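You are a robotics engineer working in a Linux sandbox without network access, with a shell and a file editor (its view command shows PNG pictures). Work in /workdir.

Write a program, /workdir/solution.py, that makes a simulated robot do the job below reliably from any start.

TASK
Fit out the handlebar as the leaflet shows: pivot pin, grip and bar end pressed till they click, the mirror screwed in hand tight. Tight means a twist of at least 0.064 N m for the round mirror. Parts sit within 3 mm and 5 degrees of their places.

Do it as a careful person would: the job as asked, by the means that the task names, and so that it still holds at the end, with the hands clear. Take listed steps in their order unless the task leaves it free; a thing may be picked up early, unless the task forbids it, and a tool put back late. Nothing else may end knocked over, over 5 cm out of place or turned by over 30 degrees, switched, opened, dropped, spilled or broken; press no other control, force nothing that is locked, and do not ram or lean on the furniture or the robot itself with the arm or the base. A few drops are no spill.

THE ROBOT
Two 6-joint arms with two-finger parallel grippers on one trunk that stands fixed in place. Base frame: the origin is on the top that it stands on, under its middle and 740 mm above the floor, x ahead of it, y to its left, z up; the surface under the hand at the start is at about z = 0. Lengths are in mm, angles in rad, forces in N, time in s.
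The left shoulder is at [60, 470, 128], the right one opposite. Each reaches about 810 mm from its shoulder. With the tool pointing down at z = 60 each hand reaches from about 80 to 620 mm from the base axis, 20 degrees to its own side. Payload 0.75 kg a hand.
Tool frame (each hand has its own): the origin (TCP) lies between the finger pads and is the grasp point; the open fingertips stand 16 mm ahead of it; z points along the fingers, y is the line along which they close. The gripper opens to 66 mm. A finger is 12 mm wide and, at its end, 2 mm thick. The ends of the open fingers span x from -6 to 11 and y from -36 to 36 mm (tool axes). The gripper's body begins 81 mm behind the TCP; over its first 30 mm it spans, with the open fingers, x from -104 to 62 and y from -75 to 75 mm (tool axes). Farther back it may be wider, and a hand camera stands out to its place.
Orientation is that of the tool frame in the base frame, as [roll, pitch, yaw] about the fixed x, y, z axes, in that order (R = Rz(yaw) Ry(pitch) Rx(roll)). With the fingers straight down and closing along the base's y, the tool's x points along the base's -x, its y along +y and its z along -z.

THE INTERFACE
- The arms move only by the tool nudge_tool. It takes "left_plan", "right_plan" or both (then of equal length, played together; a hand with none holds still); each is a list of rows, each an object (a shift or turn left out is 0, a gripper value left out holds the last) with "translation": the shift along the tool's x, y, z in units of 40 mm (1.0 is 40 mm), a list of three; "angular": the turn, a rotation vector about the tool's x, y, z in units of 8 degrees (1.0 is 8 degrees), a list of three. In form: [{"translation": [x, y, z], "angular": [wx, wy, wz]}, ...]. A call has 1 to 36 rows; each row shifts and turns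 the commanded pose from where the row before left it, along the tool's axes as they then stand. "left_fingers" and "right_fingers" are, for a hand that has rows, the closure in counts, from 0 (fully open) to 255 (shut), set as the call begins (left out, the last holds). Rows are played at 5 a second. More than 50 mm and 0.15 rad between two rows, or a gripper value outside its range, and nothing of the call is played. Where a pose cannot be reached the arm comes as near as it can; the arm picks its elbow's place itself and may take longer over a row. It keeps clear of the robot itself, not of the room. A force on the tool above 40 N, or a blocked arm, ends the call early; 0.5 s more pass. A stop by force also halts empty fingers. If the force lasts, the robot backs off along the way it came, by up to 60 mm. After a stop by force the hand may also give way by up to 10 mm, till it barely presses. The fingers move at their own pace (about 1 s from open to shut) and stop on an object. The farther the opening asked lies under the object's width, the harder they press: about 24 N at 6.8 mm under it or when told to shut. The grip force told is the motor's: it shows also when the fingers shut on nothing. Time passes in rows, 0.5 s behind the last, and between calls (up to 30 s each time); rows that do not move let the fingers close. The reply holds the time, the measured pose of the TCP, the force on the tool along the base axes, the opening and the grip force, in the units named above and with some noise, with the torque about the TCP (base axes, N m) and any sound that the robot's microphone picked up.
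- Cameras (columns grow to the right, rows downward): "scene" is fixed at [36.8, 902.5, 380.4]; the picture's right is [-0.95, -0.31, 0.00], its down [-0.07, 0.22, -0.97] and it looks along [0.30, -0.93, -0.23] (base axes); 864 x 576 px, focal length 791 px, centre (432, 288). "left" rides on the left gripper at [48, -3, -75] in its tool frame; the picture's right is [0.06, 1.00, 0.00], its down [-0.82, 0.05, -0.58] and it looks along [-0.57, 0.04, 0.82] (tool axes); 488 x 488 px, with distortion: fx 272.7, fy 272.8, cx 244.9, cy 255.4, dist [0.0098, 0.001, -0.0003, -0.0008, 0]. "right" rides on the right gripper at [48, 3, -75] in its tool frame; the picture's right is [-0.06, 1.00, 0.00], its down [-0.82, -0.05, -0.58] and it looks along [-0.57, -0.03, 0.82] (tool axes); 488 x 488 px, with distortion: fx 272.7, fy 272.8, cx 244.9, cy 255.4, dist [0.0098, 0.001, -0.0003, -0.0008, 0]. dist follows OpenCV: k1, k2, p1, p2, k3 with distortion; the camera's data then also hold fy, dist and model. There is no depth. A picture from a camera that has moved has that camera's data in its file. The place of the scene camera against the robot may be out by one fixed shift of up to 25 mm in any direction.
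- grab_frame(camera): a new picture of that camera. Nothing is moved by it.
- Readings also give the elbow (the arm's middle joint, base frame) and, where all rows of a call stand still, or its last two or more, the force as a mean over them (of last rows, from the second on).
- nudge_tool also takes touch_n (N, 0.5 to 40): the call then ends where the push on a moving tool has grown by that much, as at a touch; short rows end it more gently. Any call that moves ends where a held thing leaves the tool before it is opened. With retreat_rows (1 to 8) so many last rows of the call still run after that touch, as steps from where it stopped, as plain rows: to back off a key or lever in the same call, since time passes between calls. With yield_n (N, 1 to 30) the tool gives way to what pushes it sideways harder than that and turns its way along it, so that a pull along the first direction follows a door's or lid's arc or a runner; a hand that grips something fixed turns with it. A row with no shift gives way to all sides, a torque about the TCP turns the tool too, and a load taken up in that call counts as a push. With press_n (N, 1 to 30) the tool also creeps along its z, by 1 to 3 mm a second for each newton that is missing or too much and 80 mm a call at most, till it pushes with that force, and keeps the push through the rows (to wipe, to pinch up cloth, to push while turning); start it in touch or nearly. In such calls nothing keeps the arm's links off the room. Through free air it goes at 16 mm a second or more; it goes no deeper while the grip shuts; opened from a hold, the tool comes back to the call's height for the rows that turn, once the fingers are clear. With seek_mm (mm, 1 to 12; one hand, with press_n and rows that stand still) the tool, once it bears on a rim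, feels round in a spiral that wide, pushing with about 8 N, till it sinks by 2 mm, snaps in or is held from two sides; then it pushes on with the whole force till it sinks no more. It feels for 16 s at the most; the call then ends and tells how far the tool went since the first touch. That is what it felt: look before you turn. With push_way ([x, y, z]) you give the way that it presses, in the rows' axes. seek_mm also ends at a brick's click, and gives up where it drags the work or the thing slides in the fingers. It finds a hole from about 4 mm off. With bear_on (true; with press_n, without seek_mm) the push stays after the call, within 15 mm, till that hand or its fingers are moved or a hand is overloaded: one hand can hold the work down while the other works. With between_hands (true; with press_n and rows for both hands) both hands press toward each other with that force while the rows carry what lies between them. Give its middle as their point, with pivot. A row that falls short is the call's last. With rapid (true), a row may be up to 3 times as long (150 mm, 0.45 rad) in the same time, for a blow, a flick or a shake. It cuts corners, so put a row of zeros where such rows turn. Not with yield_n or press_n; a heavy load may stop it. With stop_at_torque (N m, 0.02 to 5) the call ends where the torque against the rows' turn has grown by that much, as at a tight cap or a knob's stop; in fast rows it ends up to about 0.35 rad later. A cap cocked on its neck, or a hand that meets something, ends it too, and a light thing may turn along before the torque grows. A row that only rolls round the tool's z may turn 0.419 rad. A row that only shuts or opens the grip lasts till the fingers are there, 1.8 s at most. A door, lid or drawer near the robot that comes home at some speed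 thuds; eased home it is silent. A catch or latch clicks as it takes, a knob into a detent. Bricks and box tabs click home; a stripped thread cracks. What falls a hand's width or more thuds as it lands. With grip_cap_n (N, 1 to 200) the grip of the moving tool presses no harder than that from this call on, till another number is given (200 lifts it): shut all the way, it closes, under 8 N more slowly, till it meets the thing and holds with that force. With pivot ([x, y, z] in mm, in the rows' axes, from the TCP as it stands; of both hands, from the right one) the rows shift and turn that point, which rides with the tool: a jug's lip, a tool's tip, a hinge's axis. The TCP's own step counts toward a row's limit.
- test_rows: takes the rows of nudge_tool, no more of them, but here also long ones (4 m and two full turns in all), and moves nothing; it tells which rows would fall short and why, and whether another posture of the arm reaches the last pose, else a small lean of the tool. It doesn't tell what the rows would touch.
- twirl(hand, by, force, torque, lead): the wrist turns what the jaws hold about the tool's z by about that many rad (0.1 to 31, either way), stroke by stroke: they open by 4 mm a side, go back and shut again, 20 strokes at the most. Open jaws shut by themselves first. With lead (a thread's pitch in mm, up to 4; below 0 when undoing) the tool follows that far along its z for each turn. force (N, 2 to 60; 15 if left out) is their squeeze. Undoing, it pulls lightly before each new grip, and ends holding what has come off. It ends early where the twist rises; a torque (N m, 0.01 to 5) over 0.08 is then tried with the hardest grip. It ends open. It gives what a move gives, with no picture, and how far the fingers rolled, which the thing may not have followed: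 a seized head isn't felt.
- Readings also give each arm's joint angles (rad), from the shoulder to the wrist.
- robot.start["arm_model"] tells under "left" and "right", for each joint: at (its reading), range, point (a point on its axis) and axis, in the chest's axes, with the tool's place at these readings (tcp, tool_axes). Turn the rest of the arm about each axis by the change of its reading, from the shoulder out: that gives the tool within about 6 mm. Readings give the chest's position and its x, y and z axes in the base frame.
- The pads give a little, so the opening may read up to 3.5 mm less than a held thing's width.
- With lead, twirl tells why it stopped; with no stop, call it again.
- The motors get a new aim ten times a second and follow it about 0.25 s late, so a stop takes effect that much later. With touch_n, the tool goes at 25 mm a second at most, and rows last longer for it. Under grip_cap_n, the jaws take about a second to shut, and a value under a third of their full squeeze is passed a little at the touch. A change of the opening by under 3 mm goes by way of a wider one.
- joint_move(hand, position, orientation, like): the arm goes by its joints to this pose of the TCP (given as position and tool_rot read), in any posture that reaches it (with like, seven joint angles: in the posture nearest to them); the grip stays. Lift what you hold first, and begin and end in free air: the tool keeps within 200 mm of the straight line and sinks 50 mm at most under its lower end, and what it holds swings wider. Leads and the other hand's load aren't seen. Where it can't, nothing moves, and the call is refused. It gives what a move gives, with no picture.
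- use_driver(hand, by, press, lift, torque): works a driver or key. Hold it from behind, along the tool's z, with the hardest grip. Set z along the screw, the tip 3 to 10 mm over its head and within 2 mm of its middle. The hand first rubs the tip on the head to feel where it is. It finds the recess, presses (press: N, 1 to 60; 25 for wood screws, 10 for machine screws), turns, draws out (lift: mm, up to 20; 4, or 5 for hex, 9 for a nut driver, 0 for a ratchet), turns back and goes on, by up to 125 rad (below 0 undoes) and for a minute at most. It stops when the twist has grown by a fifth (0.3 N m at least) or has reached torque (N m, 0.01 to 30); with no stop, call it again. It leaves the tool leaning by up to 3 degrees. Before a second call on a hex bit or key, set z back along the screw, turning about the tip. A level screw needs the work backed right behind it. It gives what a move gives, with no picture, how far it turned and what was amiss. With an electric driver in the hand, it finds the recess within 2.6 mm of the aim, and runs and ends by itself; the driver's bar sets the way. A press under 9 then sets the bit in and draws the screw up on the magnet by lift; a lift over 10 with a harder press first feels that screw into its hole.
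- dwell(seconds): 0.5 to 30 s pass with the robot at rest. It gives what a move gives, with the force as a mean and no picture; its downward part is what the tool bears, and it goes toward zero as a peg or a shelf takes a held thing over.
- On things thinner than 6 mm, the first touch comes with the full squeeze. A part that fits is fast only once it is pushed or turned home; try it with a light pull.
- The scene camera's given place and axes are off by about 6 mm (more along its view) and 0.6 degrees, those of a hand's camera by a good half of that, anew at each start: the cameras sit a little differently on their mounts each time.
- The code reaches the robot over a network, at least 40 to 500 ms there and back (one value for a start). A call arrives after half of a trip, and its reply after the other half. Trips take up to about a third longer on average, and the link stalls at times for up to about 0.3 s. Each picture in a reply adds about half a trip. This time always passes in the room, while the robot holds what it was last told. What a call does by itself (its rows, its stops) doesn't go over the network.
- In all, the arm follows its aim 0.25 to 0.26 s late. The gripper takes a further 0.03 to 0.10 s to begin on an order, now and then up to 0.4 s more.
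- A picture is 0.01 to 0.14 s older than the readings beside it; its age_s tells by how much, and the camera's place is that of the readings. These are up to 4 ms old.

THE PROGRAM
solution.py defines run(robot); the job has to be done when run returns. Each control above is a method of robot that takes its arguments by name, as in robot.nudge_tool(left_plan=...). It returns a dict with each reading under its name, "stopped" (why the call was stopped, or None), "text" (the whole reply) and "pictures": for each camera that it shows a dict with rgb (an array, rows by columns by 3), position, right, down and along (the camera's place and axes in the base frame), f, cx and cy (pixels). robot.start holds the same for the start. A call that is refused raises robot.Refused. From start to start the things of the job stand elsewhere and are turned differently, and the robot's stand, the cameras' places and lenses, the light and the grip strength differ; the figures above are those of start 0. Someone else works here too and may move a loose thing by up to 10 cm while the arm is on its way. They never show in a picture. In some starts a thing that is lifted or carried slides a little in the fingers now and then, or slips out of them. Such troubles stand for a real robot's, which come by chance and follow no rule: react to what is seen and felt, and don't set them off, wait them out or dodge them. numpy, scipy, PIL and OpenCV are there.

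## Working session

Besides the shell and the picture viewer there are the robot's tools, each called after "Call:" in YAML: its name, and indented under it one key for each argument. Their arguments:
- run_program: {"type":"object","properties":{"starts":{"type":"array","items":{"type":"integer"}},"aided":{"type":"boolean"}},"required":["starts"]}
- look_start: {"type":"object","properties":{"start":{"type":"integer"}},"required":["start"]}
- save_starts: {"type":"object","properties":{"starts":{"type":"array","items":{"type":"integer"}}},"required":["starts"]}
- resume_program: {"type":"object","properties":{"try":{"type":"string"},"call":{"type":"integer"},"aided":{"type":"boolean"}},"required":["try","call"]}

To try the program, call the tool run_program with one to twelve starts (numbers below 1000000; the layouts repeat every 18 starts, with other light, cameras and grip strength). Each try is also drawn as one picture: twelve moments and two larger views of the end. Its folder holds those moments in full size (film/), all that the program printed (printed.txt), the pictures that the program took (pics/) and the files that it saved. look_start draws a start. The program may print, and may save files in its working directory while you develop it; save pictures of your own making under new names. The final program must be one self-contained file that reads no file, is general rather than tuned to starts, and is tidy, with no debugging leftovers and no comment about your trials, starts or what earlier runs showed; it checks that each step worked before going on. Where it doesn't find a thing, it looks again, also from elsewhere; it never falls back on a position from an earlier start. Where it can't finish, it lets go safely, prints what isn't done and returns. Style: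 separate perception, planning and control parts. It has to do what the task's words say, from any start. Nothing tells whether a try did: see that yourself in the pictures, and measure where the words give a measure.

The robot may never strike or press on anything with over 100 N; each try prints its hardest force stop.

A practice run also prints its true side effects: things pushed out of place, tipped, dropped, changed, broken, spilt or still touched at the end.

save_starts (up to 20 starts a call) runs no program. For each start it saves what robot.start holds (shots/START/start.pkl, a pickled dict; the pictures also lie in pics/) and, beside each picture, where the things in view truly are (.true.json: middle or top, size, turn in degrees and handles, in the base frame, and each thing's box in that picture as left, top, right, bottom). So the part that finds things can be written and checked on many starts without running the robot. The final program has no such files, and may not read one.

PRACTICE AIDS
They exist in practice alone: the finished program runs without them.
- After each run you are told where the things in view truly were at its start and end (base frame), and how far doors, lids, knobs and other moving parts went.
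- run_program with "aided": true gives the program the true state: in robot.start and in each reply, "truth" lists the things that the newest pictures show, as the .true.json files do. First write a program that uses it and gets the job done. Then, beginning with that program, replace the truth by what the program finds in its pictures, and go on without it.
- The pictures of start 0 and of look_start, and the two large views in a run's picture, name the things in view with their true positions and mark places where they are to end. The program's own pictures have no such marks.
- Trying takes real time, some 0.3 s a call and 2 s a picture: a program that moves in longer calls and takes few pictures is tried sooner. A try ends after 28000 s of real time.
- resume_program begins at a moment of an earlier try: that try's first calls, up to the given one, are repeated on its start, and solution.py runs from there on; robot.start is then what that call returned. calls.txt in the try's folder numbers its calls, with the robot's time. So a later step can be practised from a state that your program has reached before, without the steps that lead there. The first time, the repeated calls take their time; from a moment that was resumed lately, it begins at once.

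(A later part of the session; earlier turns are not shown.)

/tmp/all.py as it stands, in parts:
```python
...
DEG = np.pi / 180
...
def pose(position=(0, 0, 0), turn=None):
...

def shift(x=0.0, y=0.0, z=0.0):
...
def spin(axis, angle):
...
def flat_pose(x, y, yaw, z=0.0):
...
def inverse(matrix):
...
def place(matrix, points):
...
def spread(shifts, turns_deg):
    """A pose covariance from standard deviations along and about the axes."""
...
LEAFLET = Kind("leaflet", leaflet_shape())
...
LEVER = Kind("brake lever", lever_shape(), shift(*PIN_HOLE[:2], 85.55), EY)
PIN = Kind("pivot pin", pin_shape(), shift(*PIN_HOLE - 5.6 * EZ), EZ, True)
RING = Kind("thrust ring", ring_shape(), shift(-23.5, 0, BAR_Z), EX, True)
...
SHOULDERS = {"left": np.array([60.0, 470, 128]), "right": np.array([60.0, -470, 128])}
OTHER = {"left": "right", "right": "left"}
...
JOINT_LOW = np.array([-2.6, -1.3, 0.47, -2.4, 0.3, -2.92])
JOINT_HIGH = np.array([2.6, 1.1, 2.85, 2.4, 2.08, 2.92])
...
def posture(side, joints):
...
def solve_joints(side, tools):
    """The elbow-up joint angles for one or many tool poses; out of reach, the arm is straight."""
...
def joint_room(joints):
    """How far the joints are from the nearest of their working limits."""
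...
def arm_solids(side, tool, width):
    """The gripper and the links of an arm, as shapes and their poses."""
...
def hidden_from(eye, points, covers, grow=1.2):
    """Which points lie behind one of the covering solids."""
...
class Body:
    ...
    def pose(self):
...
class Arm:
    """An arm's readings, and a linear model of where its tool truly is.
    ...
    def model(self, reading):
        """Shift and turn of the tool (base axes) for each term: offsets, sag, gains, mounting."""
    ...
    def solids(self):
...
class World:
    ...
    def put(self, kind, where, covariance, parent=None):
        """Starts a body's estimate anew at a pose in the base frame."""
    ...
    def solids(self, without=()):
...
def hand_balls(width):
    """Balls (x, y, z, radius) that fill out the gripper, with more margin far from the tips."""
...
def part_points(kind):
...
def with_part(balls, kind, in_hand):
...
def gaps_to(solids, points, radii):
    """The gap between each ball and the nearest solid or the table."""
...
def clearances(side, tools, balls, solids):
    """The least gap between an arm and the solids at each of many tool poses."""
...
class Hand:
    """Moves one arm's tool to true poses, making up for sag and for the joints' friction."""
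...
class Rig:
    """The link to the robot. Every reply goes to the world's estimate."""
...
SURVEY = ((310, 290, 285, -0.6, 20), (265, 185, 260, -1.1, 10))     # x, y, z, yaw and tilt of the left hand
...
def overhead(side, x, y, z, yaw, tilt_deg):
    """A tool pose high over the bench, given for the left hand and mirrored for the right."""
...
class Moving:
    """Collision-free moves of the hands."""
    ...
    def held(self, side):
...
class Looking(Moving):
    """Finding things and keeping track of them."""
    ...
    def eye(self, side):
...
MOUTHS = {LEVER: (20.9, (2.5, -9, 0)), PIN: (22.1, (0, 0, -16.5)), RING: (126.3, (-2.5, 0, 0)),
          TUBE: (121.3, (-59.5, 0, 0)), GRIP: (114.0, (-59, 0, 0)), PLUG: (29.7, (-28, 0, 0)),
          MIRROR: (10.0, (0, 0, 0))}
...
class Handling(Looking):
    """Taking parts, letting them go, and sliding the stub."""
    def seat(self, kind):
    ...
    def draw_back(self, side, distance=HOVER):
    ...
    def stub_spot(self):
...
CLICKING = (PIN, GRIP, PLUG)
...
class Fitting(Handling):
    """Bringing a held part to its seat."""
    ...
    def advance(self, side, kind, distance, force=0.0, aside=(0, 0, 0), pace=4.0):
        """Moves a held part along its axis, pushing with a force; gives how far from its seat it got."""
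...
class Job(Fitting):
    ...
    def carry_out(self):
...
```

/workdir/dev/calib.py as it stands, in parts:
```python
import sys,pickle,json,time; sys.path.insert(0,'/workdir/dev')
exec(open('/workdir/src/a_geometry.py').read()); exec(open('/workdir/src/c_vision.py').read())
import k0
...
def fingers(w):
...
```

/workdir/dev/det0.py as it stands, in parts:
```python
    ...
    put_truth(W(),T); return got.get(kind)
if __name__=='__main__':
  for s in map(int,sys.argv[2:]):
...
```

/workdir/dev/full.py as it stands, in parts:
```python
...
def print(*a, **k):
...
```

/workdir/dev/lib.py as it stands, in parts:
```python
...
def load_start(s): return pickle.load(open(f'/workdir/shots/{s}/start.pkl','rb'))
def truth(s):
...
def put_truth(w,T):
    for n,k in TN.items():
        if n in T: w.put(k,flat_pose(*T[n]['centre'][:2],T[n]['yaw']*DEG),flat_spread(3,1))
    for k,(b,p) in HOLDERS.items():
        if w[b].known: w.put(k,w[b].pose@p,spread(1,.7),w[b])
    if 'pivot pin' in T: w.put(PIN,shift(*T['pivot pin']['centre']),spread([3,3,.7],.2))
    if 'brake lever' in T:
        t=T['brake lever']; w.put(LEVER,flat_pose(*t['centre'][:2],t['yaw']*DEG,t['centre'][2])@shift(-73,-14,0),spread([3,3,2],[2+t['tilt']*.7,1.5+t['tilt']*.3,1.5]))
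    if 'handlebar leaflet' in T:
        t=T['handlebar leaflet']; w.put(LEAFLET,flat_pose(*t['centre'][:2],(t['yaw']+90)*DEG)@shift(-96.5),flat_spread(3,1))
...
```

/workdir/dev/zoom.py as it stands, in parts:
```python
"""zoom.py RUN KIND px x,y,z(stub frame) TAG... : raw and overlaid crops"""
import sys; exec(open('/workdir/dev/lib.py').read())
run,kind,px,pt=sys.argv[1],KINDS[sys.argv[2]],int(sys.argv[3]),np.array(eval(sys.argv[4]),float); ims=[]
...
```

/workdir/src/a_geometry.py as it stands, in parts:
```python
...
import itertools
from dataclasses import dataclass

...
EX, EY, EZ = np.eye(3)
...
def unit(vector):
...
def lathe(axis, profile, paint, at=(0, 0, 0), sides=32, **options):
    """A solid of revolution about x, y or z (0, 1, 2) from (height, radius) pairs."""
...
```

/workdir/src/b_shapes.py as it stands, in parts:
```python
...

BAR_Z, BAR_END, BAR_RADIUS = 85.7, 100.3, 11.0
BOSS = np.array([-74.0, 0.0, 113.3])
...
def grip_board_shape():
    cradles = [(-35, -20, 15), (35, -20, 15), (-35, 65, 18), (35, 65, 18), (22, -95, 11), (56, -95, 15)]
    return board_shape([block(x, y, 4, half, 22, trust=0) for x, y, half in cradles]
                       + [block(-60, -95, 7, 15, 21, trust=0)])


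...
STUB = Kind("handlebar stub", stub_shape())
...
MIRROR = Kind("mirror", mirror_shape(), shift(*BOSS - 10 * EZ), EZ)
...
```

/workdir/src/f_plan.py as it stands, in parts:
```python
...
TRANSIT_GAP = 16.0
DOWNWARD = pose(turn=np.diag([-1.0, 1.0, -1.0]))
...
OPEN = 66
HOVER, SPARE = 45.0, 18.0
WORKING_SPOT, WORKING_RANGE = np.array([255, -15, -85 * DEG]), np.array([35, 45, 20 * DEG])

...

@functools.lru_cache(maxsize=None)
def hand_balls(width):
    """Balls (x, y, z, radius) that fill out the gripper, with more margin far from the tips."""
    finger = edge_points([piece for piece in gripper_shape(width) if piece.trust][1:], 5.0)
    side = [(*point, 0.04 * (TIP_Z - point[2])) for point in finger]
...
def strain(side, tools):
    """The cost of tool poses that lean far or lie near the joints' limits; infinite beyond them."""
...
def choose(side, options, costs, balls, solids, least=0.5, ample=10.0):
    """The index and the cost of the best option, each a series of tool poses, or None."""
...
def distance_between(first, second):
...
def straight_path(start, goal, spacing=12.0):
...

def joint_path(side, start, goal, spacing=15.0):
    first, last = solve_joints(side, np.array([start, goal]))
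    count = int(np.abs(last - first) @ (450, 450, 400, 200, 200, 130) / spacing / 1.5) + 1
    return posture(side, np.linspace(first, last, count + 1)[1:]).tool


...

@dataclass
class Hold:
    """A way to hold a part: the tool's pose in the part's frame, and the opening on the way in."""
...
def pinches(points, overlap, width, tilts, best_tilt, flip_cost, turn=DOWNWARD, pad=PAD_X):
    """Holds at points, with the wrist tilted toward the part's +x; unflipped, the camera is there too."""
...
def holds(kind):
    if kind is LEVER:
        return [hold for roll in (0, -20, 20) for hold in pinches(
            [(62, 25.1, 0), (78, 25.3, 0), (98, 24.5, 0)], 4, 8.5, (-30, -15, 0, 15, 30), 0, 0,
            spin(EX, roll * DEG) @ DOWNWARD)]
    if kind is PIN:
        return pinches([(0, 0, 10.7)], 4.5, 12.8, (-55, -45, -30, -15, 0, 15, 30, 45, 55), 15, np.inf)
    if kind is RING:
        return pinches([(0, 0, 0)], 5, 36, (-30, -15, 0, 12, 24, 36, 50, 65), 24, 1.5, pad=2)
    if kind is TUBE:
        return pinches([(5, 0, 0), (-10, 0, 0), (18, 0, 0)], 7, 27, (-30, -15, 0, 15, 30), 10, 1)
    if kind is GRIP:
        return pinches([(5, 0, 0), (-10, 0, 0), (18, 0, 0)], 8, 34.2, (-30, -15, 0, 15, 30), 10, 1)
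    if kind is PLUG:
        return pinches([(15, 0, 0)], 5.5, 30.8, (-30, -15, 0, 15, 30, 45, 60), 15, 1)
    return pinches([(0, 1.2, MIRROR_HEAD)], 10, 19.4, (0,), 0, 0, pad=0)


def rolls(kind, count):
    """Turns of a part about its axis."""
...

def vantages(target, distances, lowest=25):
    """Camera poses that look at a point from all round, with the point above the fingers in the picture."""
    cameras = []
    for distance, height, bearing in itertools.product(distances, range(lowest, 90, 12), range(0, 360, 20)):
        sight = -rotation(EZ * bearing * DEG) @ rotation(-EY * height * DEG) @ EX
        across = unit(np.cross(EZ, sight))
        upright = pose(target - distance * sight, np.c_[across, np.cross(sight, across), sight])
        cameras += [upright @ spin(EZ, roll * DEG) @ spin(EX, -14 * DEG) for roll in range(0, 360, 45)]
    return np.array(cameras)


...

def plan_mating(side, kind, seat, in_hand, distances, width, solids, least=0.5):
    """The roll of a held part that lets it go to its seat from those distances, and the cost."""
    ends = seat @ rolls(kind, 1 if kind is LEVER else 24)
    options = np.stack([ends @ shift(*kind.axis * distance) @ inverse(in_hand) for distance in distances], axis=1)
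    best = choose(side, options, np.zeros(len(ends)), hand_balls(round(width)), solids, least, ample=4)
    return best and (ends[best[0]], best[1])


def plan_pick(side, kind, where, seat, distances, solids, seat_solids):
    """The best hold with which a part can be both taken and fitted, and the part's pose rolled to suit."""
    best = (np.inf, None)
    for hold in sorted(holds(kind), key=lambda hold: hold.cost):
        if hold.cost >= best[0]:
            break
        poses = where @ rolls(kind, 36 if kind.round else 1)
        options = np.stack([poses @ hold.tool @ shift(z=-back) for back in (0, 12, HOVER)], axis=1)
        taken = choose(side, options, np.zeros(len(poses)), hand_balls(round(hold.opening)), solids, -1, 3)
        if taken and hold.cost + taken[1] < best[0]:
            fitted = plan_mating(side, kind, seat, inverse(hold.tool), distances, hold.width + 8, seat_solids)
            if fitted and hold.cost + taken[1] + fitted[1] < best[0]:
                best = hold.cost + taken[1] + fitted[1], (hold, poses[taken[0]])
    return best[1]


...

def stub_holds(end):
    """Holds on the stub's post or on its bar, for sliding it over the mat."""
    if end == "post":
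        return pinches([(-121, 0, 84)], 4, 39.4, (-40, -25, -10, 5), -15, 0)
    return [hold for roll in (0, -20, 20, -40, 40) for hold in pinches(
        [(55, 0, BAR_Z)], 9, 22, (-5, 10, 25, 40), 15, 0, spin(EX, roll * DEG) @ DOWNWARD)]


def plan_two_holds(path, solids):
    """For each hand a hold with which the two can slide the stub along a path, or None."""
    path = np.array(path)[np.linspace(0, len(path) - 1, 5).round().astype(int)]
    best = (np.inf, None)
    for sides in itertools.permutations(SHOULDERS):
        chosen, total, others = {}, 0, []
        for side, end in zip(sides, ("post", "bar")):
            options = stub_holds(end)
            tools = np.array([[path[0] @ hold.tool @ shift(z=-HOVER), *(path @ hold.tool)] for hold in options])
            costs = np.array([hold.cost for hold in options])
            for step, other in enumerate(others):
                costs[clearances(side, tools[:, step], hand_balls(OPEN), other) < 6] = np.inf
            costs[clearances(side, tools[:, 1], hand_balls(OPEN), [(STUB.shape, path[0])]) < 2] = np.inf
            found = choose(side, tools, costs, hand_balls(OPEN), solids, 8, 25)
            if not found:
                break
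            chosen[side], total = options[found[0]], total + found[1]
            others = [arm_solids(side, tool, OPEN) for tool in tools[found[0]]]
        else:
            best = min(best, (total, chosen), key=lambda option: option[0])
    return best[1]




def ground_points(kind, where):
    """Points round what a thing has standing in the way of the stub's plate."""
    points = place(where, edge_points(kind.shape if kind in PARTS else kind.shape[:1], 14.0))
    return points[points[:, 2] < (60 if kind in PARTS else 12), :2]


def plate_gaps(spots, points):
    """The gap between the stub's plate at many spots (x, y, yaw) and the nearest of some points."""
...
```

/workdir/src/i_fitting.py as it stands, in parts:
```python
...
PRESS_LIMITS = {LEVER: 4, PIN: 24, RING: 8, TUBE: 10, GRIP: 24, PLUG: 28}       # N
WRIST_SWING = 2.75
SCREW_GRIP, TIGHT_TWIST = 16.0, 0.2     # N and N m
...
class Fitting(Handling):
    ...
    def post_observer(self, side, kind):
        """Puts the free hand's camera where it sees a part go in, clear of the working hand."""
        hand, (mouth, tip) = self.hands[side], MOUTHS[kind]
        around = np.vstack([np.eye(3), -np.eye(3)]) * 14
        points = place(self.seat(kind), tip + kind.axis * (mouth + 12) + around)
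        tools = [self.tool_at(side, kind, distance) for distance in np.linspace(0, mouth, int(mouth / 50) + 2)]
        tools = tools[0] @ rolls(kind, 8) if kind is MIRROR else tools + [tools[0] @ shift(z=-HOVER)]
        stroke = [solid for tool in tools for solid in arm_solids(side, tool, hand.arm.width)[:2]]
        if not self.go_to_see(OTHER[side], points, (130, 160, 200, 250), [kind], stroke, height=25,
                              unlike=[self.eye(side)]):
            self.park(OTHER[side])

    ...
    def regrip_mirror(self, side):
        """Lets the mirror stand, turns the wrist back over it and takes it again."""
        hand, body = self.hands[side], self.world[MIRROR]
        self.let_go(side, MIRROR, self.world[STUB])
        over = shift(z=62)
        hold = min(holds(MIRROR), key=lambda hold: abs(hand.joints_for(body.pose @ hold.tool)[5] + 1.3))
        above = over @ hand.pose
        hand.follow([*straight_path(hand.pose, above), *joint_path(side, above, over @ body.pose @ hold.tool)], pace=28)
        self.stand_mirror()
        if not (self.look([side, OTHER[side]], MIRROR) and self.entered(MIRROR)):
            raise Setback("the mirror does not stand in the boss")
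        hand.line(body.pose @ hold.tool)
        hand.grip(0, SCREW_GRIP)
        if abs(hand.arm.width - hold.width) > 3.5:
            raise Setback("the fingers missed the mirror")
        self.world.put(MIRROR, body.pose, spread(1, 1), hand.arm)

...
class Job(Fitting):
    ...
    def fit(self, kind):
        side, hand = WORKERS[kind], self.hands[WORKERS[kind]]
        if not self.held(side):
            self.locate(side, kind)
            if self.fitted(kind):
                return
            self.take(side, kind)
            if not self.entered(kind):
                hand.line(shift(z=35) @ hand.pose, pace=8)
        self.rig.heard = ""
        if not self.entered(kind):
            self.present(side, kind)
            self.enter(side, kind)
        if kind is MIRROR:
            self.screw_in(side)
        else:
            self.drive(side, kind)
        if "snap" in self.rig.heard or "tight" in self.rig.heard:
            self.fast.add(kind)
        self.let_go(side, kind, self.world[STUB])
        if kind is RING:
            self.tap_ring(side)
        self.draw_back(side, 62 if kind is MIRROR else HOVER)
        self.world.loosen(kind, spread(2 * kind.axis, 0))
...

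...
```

```bash
cd /workdir; cat > dev/dry.py <<'E'
"""planning-only dry run: ideal arms, perfect knowledge. dry.py [-v] starts..."""
import sys; exec(open('/workdir/dev/lib.py').read())
V='-v' in sys.argv; EXTRA={2:(267,144,17),3:(193,236,17),9:(420,180,17),12:(400,130,17),17:(200,200,17)}
class FakeRobot:
    class Refused(Exception): pass
    def __init__(s,st): s.start=st
def set_arm(arm,tool,width=None):
    arm.reading=tool; arm.joints=solve_joints(arm.side,tool); arm._model=arm.model(tool)
    if width is not None: arm.width=width
STAT={}
def play(self,aims,**o):
    for h,p in aims.items():
        set_arm(h.arm,p[-1]); h.command=p[-1]; STAT['rows']=STAT.get('rows',0)+len(p)
        room=joint_room(solve_joints(h.side,np.array(p))).min()
        if room<-.13: print('    LIMIT',h.side,round(room,2))
Rig.play=play; Rig.call=lambda s,*a,**k:None; Rig.pictures=lambda s,*sides:{}
Hand.aim=lambda s,j,force=0:posture(s.side,j).tool; Hand.fix_command=lambda s:None
Hand.settle=lambda s,goal,*a,**k:set_arm(s.arm,goal)
Arm.find_mount=lambda s,p:None
W=[20]
def grip(s,width,cap=0): s.arm.width=min(width,66) if width else W[0]-1
Hand.grip=grip
Looking.look=lambda s,*a,**k:True
Fitting.watch=lambda s,*a,**k:None
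_hover=Handling.hover
def hover(s,side,kind):
    hold,goal=_hover(s,side,kind); W[0]=hold.width; T=hold.tool
    OUT.append('%s[%s x%.0f lean %.0f cost %.1f open %.0f'%(kind.name.split()[-1],side[0],T[0,3],np.degrees(np.arccos(-goal[2,2])),hold.cost,hold.opening)); return hold,goal
Handling.hover=hover
_post=Fitting.post_observer
def post(s,side,kind):
    _post(s,side,kind); e=place(inverse(s.seat(kind)),s.eye(OTHER[side]))-kind.axis*MOUTHS[kind][0]-MOUTHS[kind][1]
    OUT[-1]+=' fit lean %.0f obs %.0f el %.0f az %.0f]'%(np.degrees(np.arccos(-s.hands[side].pose[2,2])),np.linalg.norm(e),np.degrees(np.arcsin(e[2]/np.linalg.norm(e))),np.degrees(np.arctan2(e[1],e[0])))
Fitting.post_observer=post
_drive=Fitting.drive
def drive(s,side,kind):
    s.advance(side,kind,8 if kind is RING else 0); s.rig.heard+='snap'*(kind in CLICKING); return True
Fitting.drive=drive
_turn=Fitting.turn_mirror; N=[0]
def turn(s,side,*a,**k): _turn(s,side,*a,**k); N[0]+=1; return N[0]>2
Fitting.turn_mirror=turn
_slide=Handling.slide_stub
def slide(s,path,chosen):
    _slide(s,path,chosen); OUT.append('slide->%s'%(s.stub_spot()/(1,1,DEG)).round())
Handling.slide_stub=slide
Job.survey=lambda s:[set_arm(s.world.arms[k],overhead(k,*SURVEY[1])) for k in SHOULDERS]
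TRIES=1
def make(s):
    st=load_start(s); job=Job(FakeRobot(st)); T=truth(s); put_truth(job.world,T); w=job.world
    if not w[PIN].known: w.put(PIN,shift(*EXTRA[s]),spread(1,1))
    if not w[LEAFLET].known: w.put(LEAFLET,flat_pose(620-96,0,0),spread(1,1))
    t=T['brake lever']
    if t['tilt']>2:
        def hang(p):
            L=flat_pose(*t['centre'][:2],t['yaw']*DEG,t['centre'][2])@spin((np.cos(p),np.sin(p),0),t['tilt']*DEG)@shift(-73,-14,0)
            pts=place(L,part_points(LEVER)); return L,gaps_to(w.solids([LEVER]),pts,np.zeros(len(pts))).min()
        w.put(LEVER,max((hang(p) for p in np.arange(72)*5*DEG),key=lambda a:a[1])[0],spread(1,1))
    return job
if __name__=='__main__':
  for s in [int(a) for a in sys.argv[1:] if a[0]!='-'] or range(18):
    OUT=[]; N[0]=0; STAT.clear(); t0=time.time(); job=make(s); print('START',s,end=' '); job.carry_out()
    print('    ',('\n     ' if V else ' ').join(OUT if V else OUT[:-5]),'%ds'%(time.time()-t0),STAT,flush=True)
E
export OMP_NUM_THREADS=1; (python dev/dry.py 0 1 2 3 4 5 6 7 8 > /tmp/a.txt 2>&1 &) ; python dev/dry.py -v 10 > /tmp/b.txt 2>&1; python dev/dry.py 9 11 12 13 14 15 16 17 >> /tmp/b.txt 2>&1; sleep 5; cat /tmp/a.txt /tmp/b.txt
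```

```text
START 0 fit the brake lever: no way to take the brake lever
Not done: fit the brake lever; fit the pivot pin; fit the thrust ring; fit the throttle tube; fit the hand grip; fit the bar end; fit the mirror
      6s {'rows': 360}
START 1     LIMIT right -0.2
The handlebar is fitted out.
     slide->[ 259.  -16. -163.] slide->[255. -14. -86.] lever[l x62 lean 13 cost 0.1 open 26 fit lean 25 obs 245 el 38 az -31] pin[l x-4 lean 0 cost 0.1 open 31 fit lean 0 obs 255 el 27 az 6] 34s {'rows': 1360}
START 2 turn the stub to the arms: no way to hold the stub
Not done: turn the stub to the arms; fit the brake lever; fit the pivot pin; fit the thrust ring; fit the throttle tube; fit the hand grip; fit the bar end; fit the mirror
      1s {'rows': 20}
START 3 turn the stub to the arms: no way to hold the stub
Not done: turn the stub to the arms; fit the brake lever; fit the pivot pin; fit the thrust ring; fit the throttle tube; fit the hand grip; fit the bar end; fit the mirror
      0s {'rows': 20}
START 4 The handlebar is fitted out.
     slide->[265. -20. -94.] lever[l x62 lean 25 cost 0.1 open 26 fit lean 15 obs 242 el 26 az -44] pin[l x-4 lean 0 cost 0.1 open 31 fit lean 0 obs 205 el 28 az 34] 36s {'rows': 1131}
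START 5 fit the pivot pin: no free way for the left hand
Not done: fit the pivot pin; fit the thrust ring; fit the throttle tube; fit the hand grip; fit the bar end; fit the mirror
      8s {'rows': 335}
START 6 The handlebar is fitted out.
     slide->[262. -14. -61.] slide->[255. -14. -85.] lever[l x66 lean 8 cost 0.0 open 26 fit lean 0 obs 242 el 51 az -96] pin[l x-4 lean 0 cost 0.1 open 31 fit lean 0 obs 255 el 27 az 5] 35s {'rows': 1347}
START 7 fit the pivot pin: no free way for the left hand
clear the hands: no free way for the left hand
Not done: fit the pivot pin; fit the thrust ring; fit the throttle tube; fit the hand grip; fit the bar end; fit the mirror; clear the hands
      7s {'rows': 271}
START 8 The handlebar is fitted out.
     slide->[244. -23. -63.] lever[l x66 lean 0 cost 0.0 open 26 fit lean 0 obs 244 el 26 az -35] pin[l x-4 lean 0 cost 0.1 open 31 fit lean 0 obs 255 el 27 az 3] 30s {'rows': 1187}
START 10 fit the thrust ring: no free way for the right hand
clear the hands: no free way for the right hand
Not done: fit the thrust ring; fit the throttle tube; fit the hand grip; fit the bar end; fit the mirror; clear the hands
     slide->[266. -17. -91.]
     lever[l x98 lean 15 cost 0.4 open 26 fit lean 15 obs 242 el 51 az -89]
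     pin[l x-4 lean 0 cost 0.1 open 31 fit lean 0 obs 205 el 28 az 31]
     ring[r x0 lean 16 cost 0.1 open 54 14s {'rows': 387}
START 9 The handlebar is fitted out.
     slide->[296. -33. -31.] slide->[255. -15. -85.] lever[l x66 lean 6 cost 0.0 open 26 fit lean 0 obs 242 el 51 az -95] pin[l x-4 lean 0 cost 0.1 open 31 fit lean 0 obs 255 el 27 az 5] 33s {'rows': 1385}
START 11 The handlebar is fitted out.
     slide->[255. -14. -85.] lever[l x66 lean 0 cost 0.0 open 26 fit lean 0 obs 242 el 51 az -96] pin[l x-4 lean 0 cost 0.1 open 31 fit lean 0 obs 255 el 27 az 5] 33s {'rows': 1126}
START 12     LIMIT left -0.22
    LIMIT right -0.27
turn the stub to the arms: no way to hold the stub
clear the hands: no free way for the left hand
Not done: turn the stub to the arms; fit the brake lever; fit the pivot pin; fit the thrust ring; fit the throttle tube; fit the hand grip; fit the bar end; fit the mirror; clear the hands
      3s {'rows': 178}
START 13 fit the bar end: no free way for the right hand
Not done: fit the bar end; fit the mirror
     slide->[252. -17. -86.] 23s {'rows': 732}
START 14 The handlebar is fitted out.
     slide->[255. -21. -87.] lever[l x58 lean 3 cost 0.0 open 26 fit lean 0 obs 242 el 51 az -93] pin[l x-4 lean 0 cost 0.1 open 31 fit lean 0 obs 255 el 27 az 7] 34s {'rows': 1169}
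START 15 The handlebar is fitted out.
     slide->[255. -11. -85.] lever[l x66 lean 5 cost 0.0 open 26 fit lean 0 obs 242 el 51 az -95] pin[l x-4 lean 0 cost 0.1 open 31 fit lean 0 obs 255 el 27 az 5] 29s {'rows': 1185}
START 16 turn the stub to the arms: no free way for the left hand
Not done: turn the stub to the arms; fit the brake lever; fit the pivot pin; fit the thrust ring; fit the throttle tube; fit the hand grip; fit the bar end; fit the mirror
      2s {'rows': 116}
START 17 fit the thrust ring: no free way for the right hand
Not done: fit the thrust ring; fit the throttle tube; fit the hand grip; fit the bar end; fit the mirror
      11s {'rows': 369}
```

```bash
cd /workdir; cat > /tmp/t.py <<'E'
import sys; sys.argv=['x']; __name__='m'
exec(open('/workdir/dev/dry.py').read())
_way=Moving.way_to
def way(s,side,goal):
    t=time.time(); p=_way(s,side,goal)
    if not p:
        h=s.hands[side]; balls=hand_balls(round(h.arm.width))
        for kind in s.held(side): balls=with_part(balls,kind,s.world[kind].local)
        E=np.array([h.pose,goal]); own=s.world.solids(s.held(side))
        print('  FAIL',side,[k.name for k in s.held(side)],'from',E[0,:3,3].round(),'to',E[1,:3,3].round(),'gaps',clearances(side,E,balls,own).round(1),'to arm',clearances(side,E,balls,s.world.arms[OTHER[side]].solids()).round(1),'%.1fs'%(time.time()-t),sys._getframe(2).f_code.co_name); print('      ',*solve_joints(side,E))
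    return p
Moving.way_to=way
for s in (5,7,10,16,17):
    OUT=[]; job=make(s); print('START',s); job.carry_out()
E
OMP_NUM_THREADS=1 python /tmp/t.py 2>&1 | cut -c1-220
```

```text
START 5
  FAIL left [] from [315.   4. 143.] to [544. 318.  97.] gaps [28.1 22.1] to arm [-12.9  40. ] 0.1s go_to_see
       [-1.07  0.66  0.86 -0.    1.62  0.4 ] [-0.26  0.63  1.07 -0.11  1.52  2.25]
  FAIL left [] from [544. 318.  97.] to [542. 311.  81.] gaps [22.1 11.8] to arm [40. 40.] 0.1s hover
       [-0.26  0.63  1.07 -0.11  1.52  2.25] [-0.25  0.73  0.96 -0.18  1.64 -0.77]
  FAIL left [] from [544. 318.  97.] to [542. 311.  81.] gaps [22.1 11.8] to arm [40. 40.] 0.1s hover
       [-0.26  0.63  1.07 -0.11  1.52  2.25] [-0.25  0.73  0.96 -0.18  1.64 -0.77]
fit the pivot pin: no free way for the left hand
Not done: fit the pivot pin; fit the thrust ring; fit the throttle tube; fit the hand grip; fit the bar end; fit the mirror
START 7
  FAIL left [] from [315.   4. 143.] to [484. 189.  95.] gaps [28.1 40. ] to arm [-11.5  40. ] 0.1s go_to_see
       [-1.07  0.66  0.86 -0.    1.62  0.39] [-0.71  0.66  1.07  0.33  1.53 -0.31]
  FAIL right [] from [210.  54. 216.] to [ 300. -380.  280.] gaps [19.1 36.2] to arm [-7.9 40. ] 0.1s go_to_see
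       [ 1.43  0.42  1.1  -0.41  1.3   2.11] [ 0.36 -0.33  1.73  0.    1.73 -0.04]
fit the pivot pin: no free way for the left hand
  FAIL left [] from [315.   4. 143.] to [300. 380. 280.] gaps [28.1 40. ] to arm [-11.5  40. ] 0.1s park
       [-1.07  0.66  0.86 -0.    1.62  0.39] [-0.36 -0.33  1.73  0.    1.73  0.04]
  FAIL right [] from [210.  54. 216.] to [ 300. -380.  280.] gaps [19.1 36.2] to arm [-7.9 40. ] 0.1s park
       [ 1.43  0.42  1.1  -0.41  1.3   2.11] [ 0.36 -0.33  1.73  0.    1.73 -0.04]
clear the hands: no free way for the left hand
Not done: fit the pivot pin; fit the thrust ring; fit the throttle tube; fit the hand grip; fit the bar end; fit the mirror; clear the hands
START 10
  FAIL left [] from [326. -33. 142.] to [450.  88.  97.] gaps [36.5 40. ] to arm [-5.1 40. ] 0.1s go_to_see
       [-1.04  0.63  0.94 -0.14  1.35  0.57] [-0.74  0.64  1.06 -0.09  1.33  0.73]
  FAIL right ['thrust ring'] from [ 182. -341.   76.] to [ 263. -142.   97.] gaps [11.9 19.7] to arm [40.  29.9] 0.1s present
       [ 0.54 -0.38  2.52  0.26  1.15 -1.48] [ 0.96  0.07  1.95  0.14  0.95 -0.66]
  FAIL right ['thrust ring'] from [ 182. -341.   76.] to [ 263. -142.   97.] gaps [11.9 19.7] to arm [40. 40.] 0.1s present
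       [ 0.54 -0.38  2.52  0.26  1.15 -1.48] [ 0.96  0.07  1.95  0.14  0.95 -0.66]
fit the thrust ring: no free way for the right hand
  FAIL right ['thrust ring'] from [ 182. -341.   76.] to [ 250. -180.   65.] gaps [11.9 30. ] to arm [40. 36.] 0.1s lay_down
       [ 0.54 -0.38  2.52  0.26  1.15 -1.48] [ 0.92  0.01  2.15  0.17  0.82 -0.76]
  FAIL right ['thrust ring'] from [ 182. -341.   76.] to [ 250. -180.   65.] gaps [11.9 30. ] to arm [40. 36.] 0.1s lay_down
       [ 0.54 -0.38  2.52  0.26  1.15 -1.48] [ 0.92  0.01  2.15  0.17  0.82 -0.76]
clear the hands: no free way for the right hand
Not done: fit the thrust ring; fit the throttle tube; fit the hand grip; fit the bar end; fit the mirror; clear the hands
START 16
  FAIL left [] from [178.  -3. 138.] to [351.  14. 140.] gaps [33.8 21.3] to arm [ 11.5 -73. ] 0.1s slide_stub
       [-1.4   0.46  1.24  0.18  1.44 -1.52] [-1.03  0.67  0.85  0.08  1.58  2.01]
  FAIL right [] from [358.  15. 141.] to [ 300. -380.  280.] gaps [20.7 36.2] to arm [10.6 40. ] 0.1s slide_stub
       [ 1.04  0.85  0.53 -0.07  1.71  0.94] [ 0.36 -0.33  1.73  0.    1.73 -0.04]
turn the stub to the arms: no free way for the left hand
Not done: turn the stub to the arms; fit the brake lever; fit the pivot pin; fit the thrust ring; fit the throttle tube; fit the hand grip; fit the bar end; fit the mirror
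START 17
  FAIL left ['brake lever'] from [424. 148.  58.] to [358.   1.  98.] gaps [33.4 22. ] to arm [ 39.  -11.9] 0.1s present
       [-0.72  0.53  1.38  0.    1.23  0.78] [-1.    0.8   0.77  0.    1.58  0.48]
  FAIL left [] from [315.  -3. 143.] to [204. 224.  97.] gaps [28.1 40. ] to arm [-13.4  33.6] 0.1s go_to_see
       [-1.08  0.7   0.8  -0.    1.65  0.41] [-0.97 -0.2   2.25 -0.12  0.99  0.89]
  FAIL right [] from [ 260. -282.   97.] to [ 231. -305.   85.] gaps [35.2  8.5] to arm [40. 40.] 0.1s hover
       [ 0.77  0.06  2.   -0.02  1.44 -1.7 ] [ 0.63 -0.36  2.45  0.21  0.94 -1.06]
  FAIL right [] from [ 260. -282.   97.] to [ 231. -305.   85.] gaps [35.2  8.5] to arm [40. 40.] 0.1s hover
       [ 0.77  0.06  2.   -0.02  1.44 -1.7 ] [ 0.63 -0.36  2.45  0.21  0.94 -1.06]
fit the thrust ring: no free way for the right hand
Not done: fit the thrust ring; fit the throttle tube; fit the hand grip; fit the bar end; fit the mirror
```

```bash
cd /workdir; python - <<'E'
import re
p='src/f_plan.py'; s=open(p).read()
a=s.index('def joint_path('); b=s.index('@dataclass\nclass Hold')
s=s[:a]+'''def joint_path(side, corners, spacing=15.0):
    """Tool poses along straight lines between sets of joint angles, without the first."""
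    lines = [np.linspace(first, last, int(np.linalg.norm((last - first) * JOINT_REACH) / spacing) + 2)[1:]
             for first, last in zip(corners, corners[1:])]
    return posture(side, np.vstack(lines)).tool


def escape(side, tool, gaps_at):
    """Joint angles that lead step by step up and away from whatever is near, and the gap at each."""
    random, way = np.random.default_rng(0), [solve_joints(side, tool)]
    gaps = [gaps_at(tool[None])[0]]
    for stride in (12, 16, 22, 30, 35, 40):
        tool = posture(side, way[-1]).tool
        steps = np.vstack([solve_joints(side, np.array([shift(z=stride) @ tool, tool @ shift(z=-stride)])) - way[-1],
                           random.normal(size=(24, 6)) * stride / 2 / JOINT_REACH])
        halfway, tools = (posture(side, way[-1] + share * steps).tool for share in (0.5, 1))
        room, reached = joint_room(way[-1] + steps), gaps_at(tools)
        merit = reached + 0.4 * tools[:, 2, 3] + 100 * np.minimum(room, 0.1) + 3 * (np.arange(len(steps)) < 2)
        merit[np.minimum(gaps_at(halfway), reached) < min(gaps[-1], TRANSIT_GAP) - 1] = -np.inf
        merit[(room < min(joint_room(way[-1]), 0)) | (np.abs(steps).max(axis=1) > 0.5)] = -np.inf
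        if np.isfinite(merit.max()):
            way.append(way[-1] + steps[merit.argmax()])
            gaps.append(reached[merit.argmax()])
    return np.array(way), np.array(gaps)


def plan_path(side, start, goal, balls, solids):
    """A free path as a list of tool poses: straight if that will do, else up, over and down; or None."""
    def gaps_at(tools):
        return clearances(side, tools, balls, solids)

    def free(path, gap):
        return all(gaps_at(path[i::4]).min() >= gap for i in range(min(4, len(path))))

    least = gaps_at(np.array([start, goal]))
    if least[1] < min(least[0], 0) - 3:
        return None
    if distance_between(start, goal) < 90:
        path = straight_path(start, goal)
        if joint_room(solve_joints(side, path)).min() > -0.12 and free(path, min(*least, 8) - 1):
            return list(path)
    (out, out_gaps), (back, back_gaps) = (escape(side, end, gaps_at) for end in (start, goal))
    random = np.random.default_rng(0)
    bows = [(0, -0.3 * k, -0.1 * k, 0, 0, 0) for k in range(3)]
    wild = list(random.normal((0, -0.4, 0, 0, 0, 0), (0.4, 0.3, 0.3, 0.3, 0.3, 0.5), (25, 6)))
    for wanted, bow in [(26, bow) for bow in bows] + [(TRANSIT_GAP - 3, bow) for bow in bows + wild]:
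        gap = min(wanted, out_gaps.max(), back_gaps.max())
        exits = (np.flatnonzero(gaps >= gap)[::-1][::2] for gaps in (out_gaps, back_gaps))
        for first, last in sorted(itertools.product(*exits), key=sum):
            via = np.clip((out[first] + back[last]) / 2 + bow, JOINT_LOW, JOINT_HIGH)
            if free(joint_path(side, [out[first], via, back[last]]), gap - 2):
                return [*joint_path(side, [*out[:first + 1], via, *back[last::-1]])[:-1], goal]
    return None


'''+s[b:]
s=s.replace('''WORKING_SPOT, WORKING''','''JOINT_REACH = np.array([450, 450, 400, 200, 200, 130])      # about how far each joint moves the hand, mm / rad
WORKING_SPOT, WORKING''',1)
# holds
s=s.replace('''        return [hold for roll in (0, -20, 20) for hold in pinches(
            [(62, 25.1, 0), (78, 25.3, 0), (98, 24.5, 0)], 4, 8.5, (-30, -15, 0, 15, 30), 0, 0,
            spin(EX, roll * DEG) @ DOWNWARD)]
''','''        points = [(62, 25.1, 0), (78, 25.3, 0), (98, 24.5, 0), (124, 26, 0)]
        return [replace(hold, cost=hold.cost + 0.15 * (4 - overlap))
                for overlap in (4, 2) for hold in pinches(points, overlap, 8.5, (-30, -15, 0, 15, 30), 0, 0)]
''')
s=s.replace('''    for hold in sorted(holds(kind), key=lambda hold: hold.cost):''','''    narrow = [replace(hold, cost=hold.cost + 0.3, opening=hold.width + 9) for hold in holds(kind)]
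    for hold in sorted(holds(kind) + narrow, key=lambda hold: hold.cost):''')
s=s.replace("for back in (0, 12, HOVER)], axis=1)","for back in (0, 4, 12, HOVER)], axis=1)")
# vantages
a=s.index('def vantages('); b=s.index('def plan_mating(')
s=s[:a]+'''def vantages(target, distances, lowest):
    """Camera poses all round a point: for each place, many ways to turn the camera roughly toward it."""
    distance, height, bearing = np.array(list(itertools.product(distances, range(lowest, 90, 11), range(0, 360, 18)))).T
    upright = Rotation.from_euler("ZX", np.c_[bearing, -90 - height], degrees=True).as_matrix()
    angles = np.random.default_rng(0).uniform((-180, -30, -22), (180, -2, 22), (40 * len(upright), 3))
    cameras = np.tile(np.eye(4), (len(upright), 40, 1, 1))
    cameras[..., :3, :3] = upright[:, None] @ Rotation.from_euler("ZXY", angles, degrees=True).as_matrix().reshape(-1, 40, 3, 3)
    cameras[..., :3, 3] = (target - distance[:, None] * upright[..., 2])[:, None]
    return cameras.reshape(-1, 4, 4)


def framing_cost(cameras, points):
    """The cost of points that lie off the middle of the picture, outside it or behind the open fingers."""
    local = (points - cameras[:, None, :3, 3]) @ cameras[:, :3, :3]
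    u, v = np.abs(local[..., 0] / local[..., 2]), local[..., 1] / local[..., 2]
    lost = (u > 0.75) | (np.abs(v) > 0.78) | (v > -0.28) & (u > 0.28)
    return 3 * lost.mean(axis=1) + 2 * (u.mean(axis=1) ** 2 + (v.mean(axis=1) + 0.28) ** 2)


def plan_vantage(arm, points, distances, solids, covers, height=55, unlike=()):
    """A tool pose from which the camera sees the points, from about that height and from a new side."""
    target = points.mean(axis=0)
    cameras = vantages(target, distances, min(height, 25) - 10)
    cameras = cameras[np.isfinite(strain(arm.side, cameras @ inverse(arm.mount)))]
    eyes, tools = cameras[:, :3, 3], cameras @ inverse(arm.mount)
    ranges = np.linalg.norm(eyes - target, axis=1)
    ways = (eyes - target) / ranges[:, None]
    costs = ((np.arcsin(ways[:, 2]) / DEG - height) / 30) ** 2 + (ranges / distances[0] - 1) * 1.5
    costs += 0.15 * np.abs(solve_joints(arm.side, tools) - arm.joints) @ (1, 1, 1, 0.5, 0.5, 0.5)
    costs += framing_cost(cameras, points) + sum(3 * (ways @ unit(eye - target)) ** 4 for eye in unlike)
    places, index = np.unique(eyes.round(1), axis=0, return_inverse=True)
    costs += 5 * np.array([hidden_from(eye, points, covers).mean() for eye in places])[index.ravel()]
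    best = choose(arm.side, tools[:, None], costs, hand_balls(OPEN), solids, TRANSIT_GAP, 30)
    return best and tools[best[0]]


'''+s[b:]
a=s.index('def stub_holds('); b=s.index('def ground_points(')
s=s[:a]+'''def stub_holds(end):
    """Holds on the stub's post or on its bar, for sliding it over the mat."""
    options = []
    for roll in (0, -18, 18, -36, 36):
        turn = spin(EX, roll * DEG) @ DOWNWARD
        if end == "post":
            found = pinches([(-121, 0, 84)], 4, 39.4, (-40, -25, -10, 5, 20), -15, 0, turn)
        else:
            found = pinches([(55, 0, BAR_Z), (85, 0, BAR_Z)], 9, 22, (-5, 10, 25, 40), 15, 0, turn)
        options += [replace(hold, cost=hold.cost + (end == "post") * (roll / 25) ** 2) for hold in found]
    return options


def plan_two_holds(path, solids):
    """For each hand a hold with which the two can slide the stub along a path, or None."""
    path, best = np.array(path), (np.inf, None)
    some = path[np.linspace(0, len(path) - 1, 5).round().astype(int)]
    for sides in itertools.permutations(SHOULDERS):
        chosen, total, others = {}, 0, []
        for side, end in zip(sides, ("post", "bar")):
            options = [hold for hold in stub_holds(end) if np.isfinite(strain(side, path @ hold.tool)).all()]
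            if not options:
                break
            tools = np.array([[some[0] @ hold.tool @ shift(z=-HOVER), *(some @ hold.tool),
                               some[-1] @ hold.tool @ shift(z=-HOVER)] for hold in options])
            costs = np.array([hold.cost for hold in options])
            for step, other in enumerate(others):
                costs[clearances(side, tools[:, step], hand_balls(OPEN), other) < 8] = np.inf
            costs[clearances(side, tools[:, 1], hand_balls(OPEN), [(STUB.shape, some[0])]) < 2] = np.inf
            found = choose(side, tools, costs, hand_balls(OPEN), solids, 8, 25)
            if not found:
                break
            chosen[side], total = options[found[0]], total + found[1]
            others = [arm_solids(side, tool, OPEN) for tool in tools[found[0]]]
        else:
            best = min(best, (total, chosen), key=lambda option: option[0])
    return best[1]


'''+s[b:]
open(p,'w').write(s)
p='src/a_geometry.py'; s=open(p).read(); s=s.replace("from dataclasses import dataclass","from dataclasses import dataclass, replace"); open(p,'w').write(s)
p='src/i_fitting.py'; s=open(p).read()
s=s.replace('''        tools = tools[0] @ rolls(kind, 8) if kind is MIRROR else tools + [tools[0] @ shift(z=-HOVER)]
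        stroke = [solid for tool in tools for solid in arm_solids(side, tool, hand.arm.width)[:2]]
''','''        tools.append(tools[0] @ shift(z=-RETREAT))
        stroke = [solid for tool in tools for solid in arm_solids(side, tool, hand.arm.width + 14)]
        if kind is MIRROR:
            stroke += [(SWEPT_HAND, tools[0]), (SWEPT_HAND, tools[-1])]
''')
s=s.replace("[*straight_path(hand.pose, above), *joint_path(side, above, over @ body.pose @ hold.tool)], pace=28)","[*straight_path(hand.pose, above),\n                     *joint_path(side, solve_joints(side, np.array([above, over @ body.pose @ hold.tool])))], pace=28)")
s=s.replace("over = shift(z=62)","over = shift(z=RETREAT)").replace("self.draw_back(side, 62 if kind is MIRROR else HOVER)","self.draw_back(side, RETREAT if kind is MIRROR else HOVER)")
s=s.replace("WRIST_SWING = 2.75","WRIST_SWING, RETREAT = 2.75, 62.0")
open(p,'w').write(s)
p='src/b_shapes.py'; s=open(p).read()
s=s.replace('''

@functools.lru_cache(maxsize=None)
def gripper_shape''','''SWEPT_HAND = [lathe(2, [(-220, 108), (-105, 108), (-66, 80), (16, 42)], "black", sides=12, trust=0)]


@functools.lru_cache(maxsize=None)
def gripper_shape''',1).replace('trust=0)]\nSWEPT','trust=0)]\nSWEPT')
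s=s.replace("BAR_Z, BAR_END, BAR_RADIUS = 85.7, 100.3, 11.0","BAR_Z, BAR_END = 85.7, 100.3")
open(p,'w').write(s)
E
grep -n -B2 -A3 SWEPT_HAND src/b_shapes.py
cat > dev/dryall.sh <<'E'
export OMP_NUM_THREADS=1; cd /workdir
python dev/dry.py $1 0 1 2 3 4 5 6 7 8 > /tmp/a.txt 2>&1 &
python dev/dry.py $1 9 10 11 12 13 14 15 16 17 > /tmp/b.txt 2>&1; wait; cat /tmp/a.txt /tmp/b.txt | cut -c1-260
E
bash dev/dryall.sh
```

```text
119-ARM_LINK = [rod(2, -35, 335, 45, "black", sides=12, trust=0)]
120-HAND_CAMERA = [box((32, 68), (-22, 22), (-110, -66), "black", trust=0)]
121:SWEPT_HAND = [lathe(2, [(-220, 108), (-105, 108), (-66, 80), (16, 42)], "black", sides=12, trust=0)]
122-
123-
124-@functools.lru_cache(maxsize=None)
START 0 fit the brake lever: no way to take the brake lever
Not done: fit the brake lever; fit the pivot pin; fit the thrust ring; fit the throttle tube; fit the hand grip; fit the bar end; fit the mirror
      8s {'rows': 372}
START 1 The handlebar is fitted out.
     slide->[255. -14. -98.] lever[l x62 lean 28 cost 0.7 open 18 fit lean 15 obs 242 el 27 az -44] pin[l x-4 lean 0 cost 0.1 open 31 fit lean 0 obs 166 el 30 az 62] 46s {'rows': 1468}
START 2 The handlebar is fitted out.
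     slide->[255. -17. -85.] lever[l x72 lean 15 cost 0.3 open 26 fit lean 15 obs 241 el 27 az -57] pin[l x-4 lean 0 cost 0.1 open 31 fit lean 0 obs 206 el 29 az -59] 48s {'rows': 1271}
START 3 The handlebar is fitted out.
     slide->[256. -23. -83.] lever[l x66 lean 0 cost 0.0 open 26 fit lean 0 obs 241 el 27 az -60] pin[l x-4 lean 0 cost 0.1 open 31 fit lean 0 obs 206 el 29 az -61] 41s {'rows': 1289}
START 4 The handlebar is fitted out.
     slide->[265. -20. -94.] lever[l x62 lean 25 cost 0.1 open 26 fit lean 15 obs 242 el 27 az -48] pin[l x-4 lean 0 cost 0.1 open 31 fit lean 0 obs 203 el 18 az 4] 43s {'rows': 1276}
START 5 The handlebar is fitted out.
     slide->[255.  -8. -84.] lever[l x66 lean 14 cost 0.0 open 26 fit lean 0 obs 241 el 27 az -58] pin[l x-6 lean 15 cost 0.6 open 31 fit lean 15 obs 164 el 19 az -60] 38s {'rows': 1298}
START 6 The handlebar is fitted out.
     slide->[262. -14. -61.] slide->[255. -14. -85.] lever[l x66 lean 8 cost 0.0 open 26 fit lean 0 obs 241 el 27 az -58] pin[l x-4 lean 0 cost 0.1 open 31 fit lean 0 obs 206 el 29 az -59] 38s {'rows': 1391}
START 7 The handlebar is fitted out.
     slide->[255. -10. -83.] lever[l x66 lean 0 cost 0.0 open 26 fit lean 0 obs 241 el 27 az -59] pin[l x-4 lean 0 cost 0.1 open 31 fit lean 0 obs 203 el 18 az -61] 36s {'rows': 1243}
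/workdir/dev/dry.py:33: RuntimeWarning: invalid value encountered in arccos
  OUT[-1]+=' fit lean %.0f obs %.0f el %.0f az %.0f]'%(np.degrees(np.arccos(-s.hands[side].pose[2,2])),np.linalg.norm(e),np.degrees(np.arcsin(e[2]/np.linalg.norm(e))),np.degrees(np.arctan2(e[1],e[0])))
START 8 The handlebar is fitted out.
     slide->[242. -24. -75.] lever[l x66 lean 0 cost 0.0 open 26 fit lean nan obs 193 el 39 az -48] pin[l x-4 lean 0 cost 0.1 open 31 fit lean 0 obs 206 el 29 az -69] 37s {'rows': 1336}
START 9 The handlebar is fitted out.
     slide->[296. -33. -31.] slide->[255. -15. -85.] lever[l x66 lean 6 cost 0.3 open 26 fit lean 0 obs 241 el 27 az -57] pin[l x-4 lean 0 cost 0.1 open 31 fit lean 0 obs 206 el 29 az -59] 43s {'rows': 1471}
START 10 The handlebar is fitted out.
     slide->[266. -17. -91.] lever[l x98 lean 15 cost 0.7 open 26 fit lean 15 obs 244 el 27 az -32] pin[l x-4 lean 0 cost 0.1 open 31 fit lean 0 obs 203 el 18 az -53] 53s {'rows': 1204}
START 11 The handlebar is fitted out.
     slide->[255. -14. -85.] lever[l x66 lean 0 cost 0.0 open 26 fit lean 0 obs 241 el 27 az -58] pin[l x-4 lean 0 cost 0.1 open 31 fit lean 0 obs 206 el 29 az -59] 44s {'rows': 1201}
START 12 The handlebar is fitted out.
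     slide->[ 290.  -19. -149.] slide->[255. -16. -86.] lever[l x66 lean 0 cost 0.0 open 26 fit lean 0 obs 243 el 27 az -38] pin[l x-4 lean 0 cost 0.1 open 31 fit lean 0 obs 206 el 29 az -58] 42s {'rows': 1427}
START 13 The handlebar is fitted out.
     slide->[252. -17. -86.] lever[l x62 lean 15 cost 0.4 open 26 fit lean 15 obs 243 el 15 az -38] pin[l x-4 lean 0 cost 0.1 open 31 fit lean 0 obs 203 el 18 az -58] 37s {'rows': 1188}
START 14 The handlebar is fitted out.
     slide->[255. -21. -87.] lever[l x58 lean 3 cost 0.3 open 26 fit lean 0 obs 243 el 27 az -36] pin[l x-4 lean 0 cost 0.1 open 31 fit lean 0 obs 203 el 18 az -39] 38s {'rows': 1223}
START 15 The handlebar is fitted out.
     slide->[255. -11. -85.] lever[l x66 lean 5 cost 0.0 open 26 fit lean 0 obs 243 el 27 az -38] pin[l x-4 lean 0 cost 0.1 open 31 fit lean 0 obs 206 el 29 az -59] 36s {'rows': 1264}
START 16 The handlebar is fitted out.
     slide->[250.  11. -79.] lever[l x58 lean 0 cost 0.0 open 26 fit lean 0 obs 193 el 39 az -44] pin[l x-0 lean 15 cost 0.0 open 31 fit lean 15 obs 206 el 29 az 25] 39s {'rows': 1344}
START 17 The handlebar is fitted out.
     slide->[255. -15. -85.] lever[l x66 lean 0 cost 0.0 open 26 fit lean 0 obs 241 el 27 az -57] pin[l x-4 lean 0 cost 0.1 open 31 fit lean 0 obs 206 el 29 az -59] 34s {'rows': 1173}
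```

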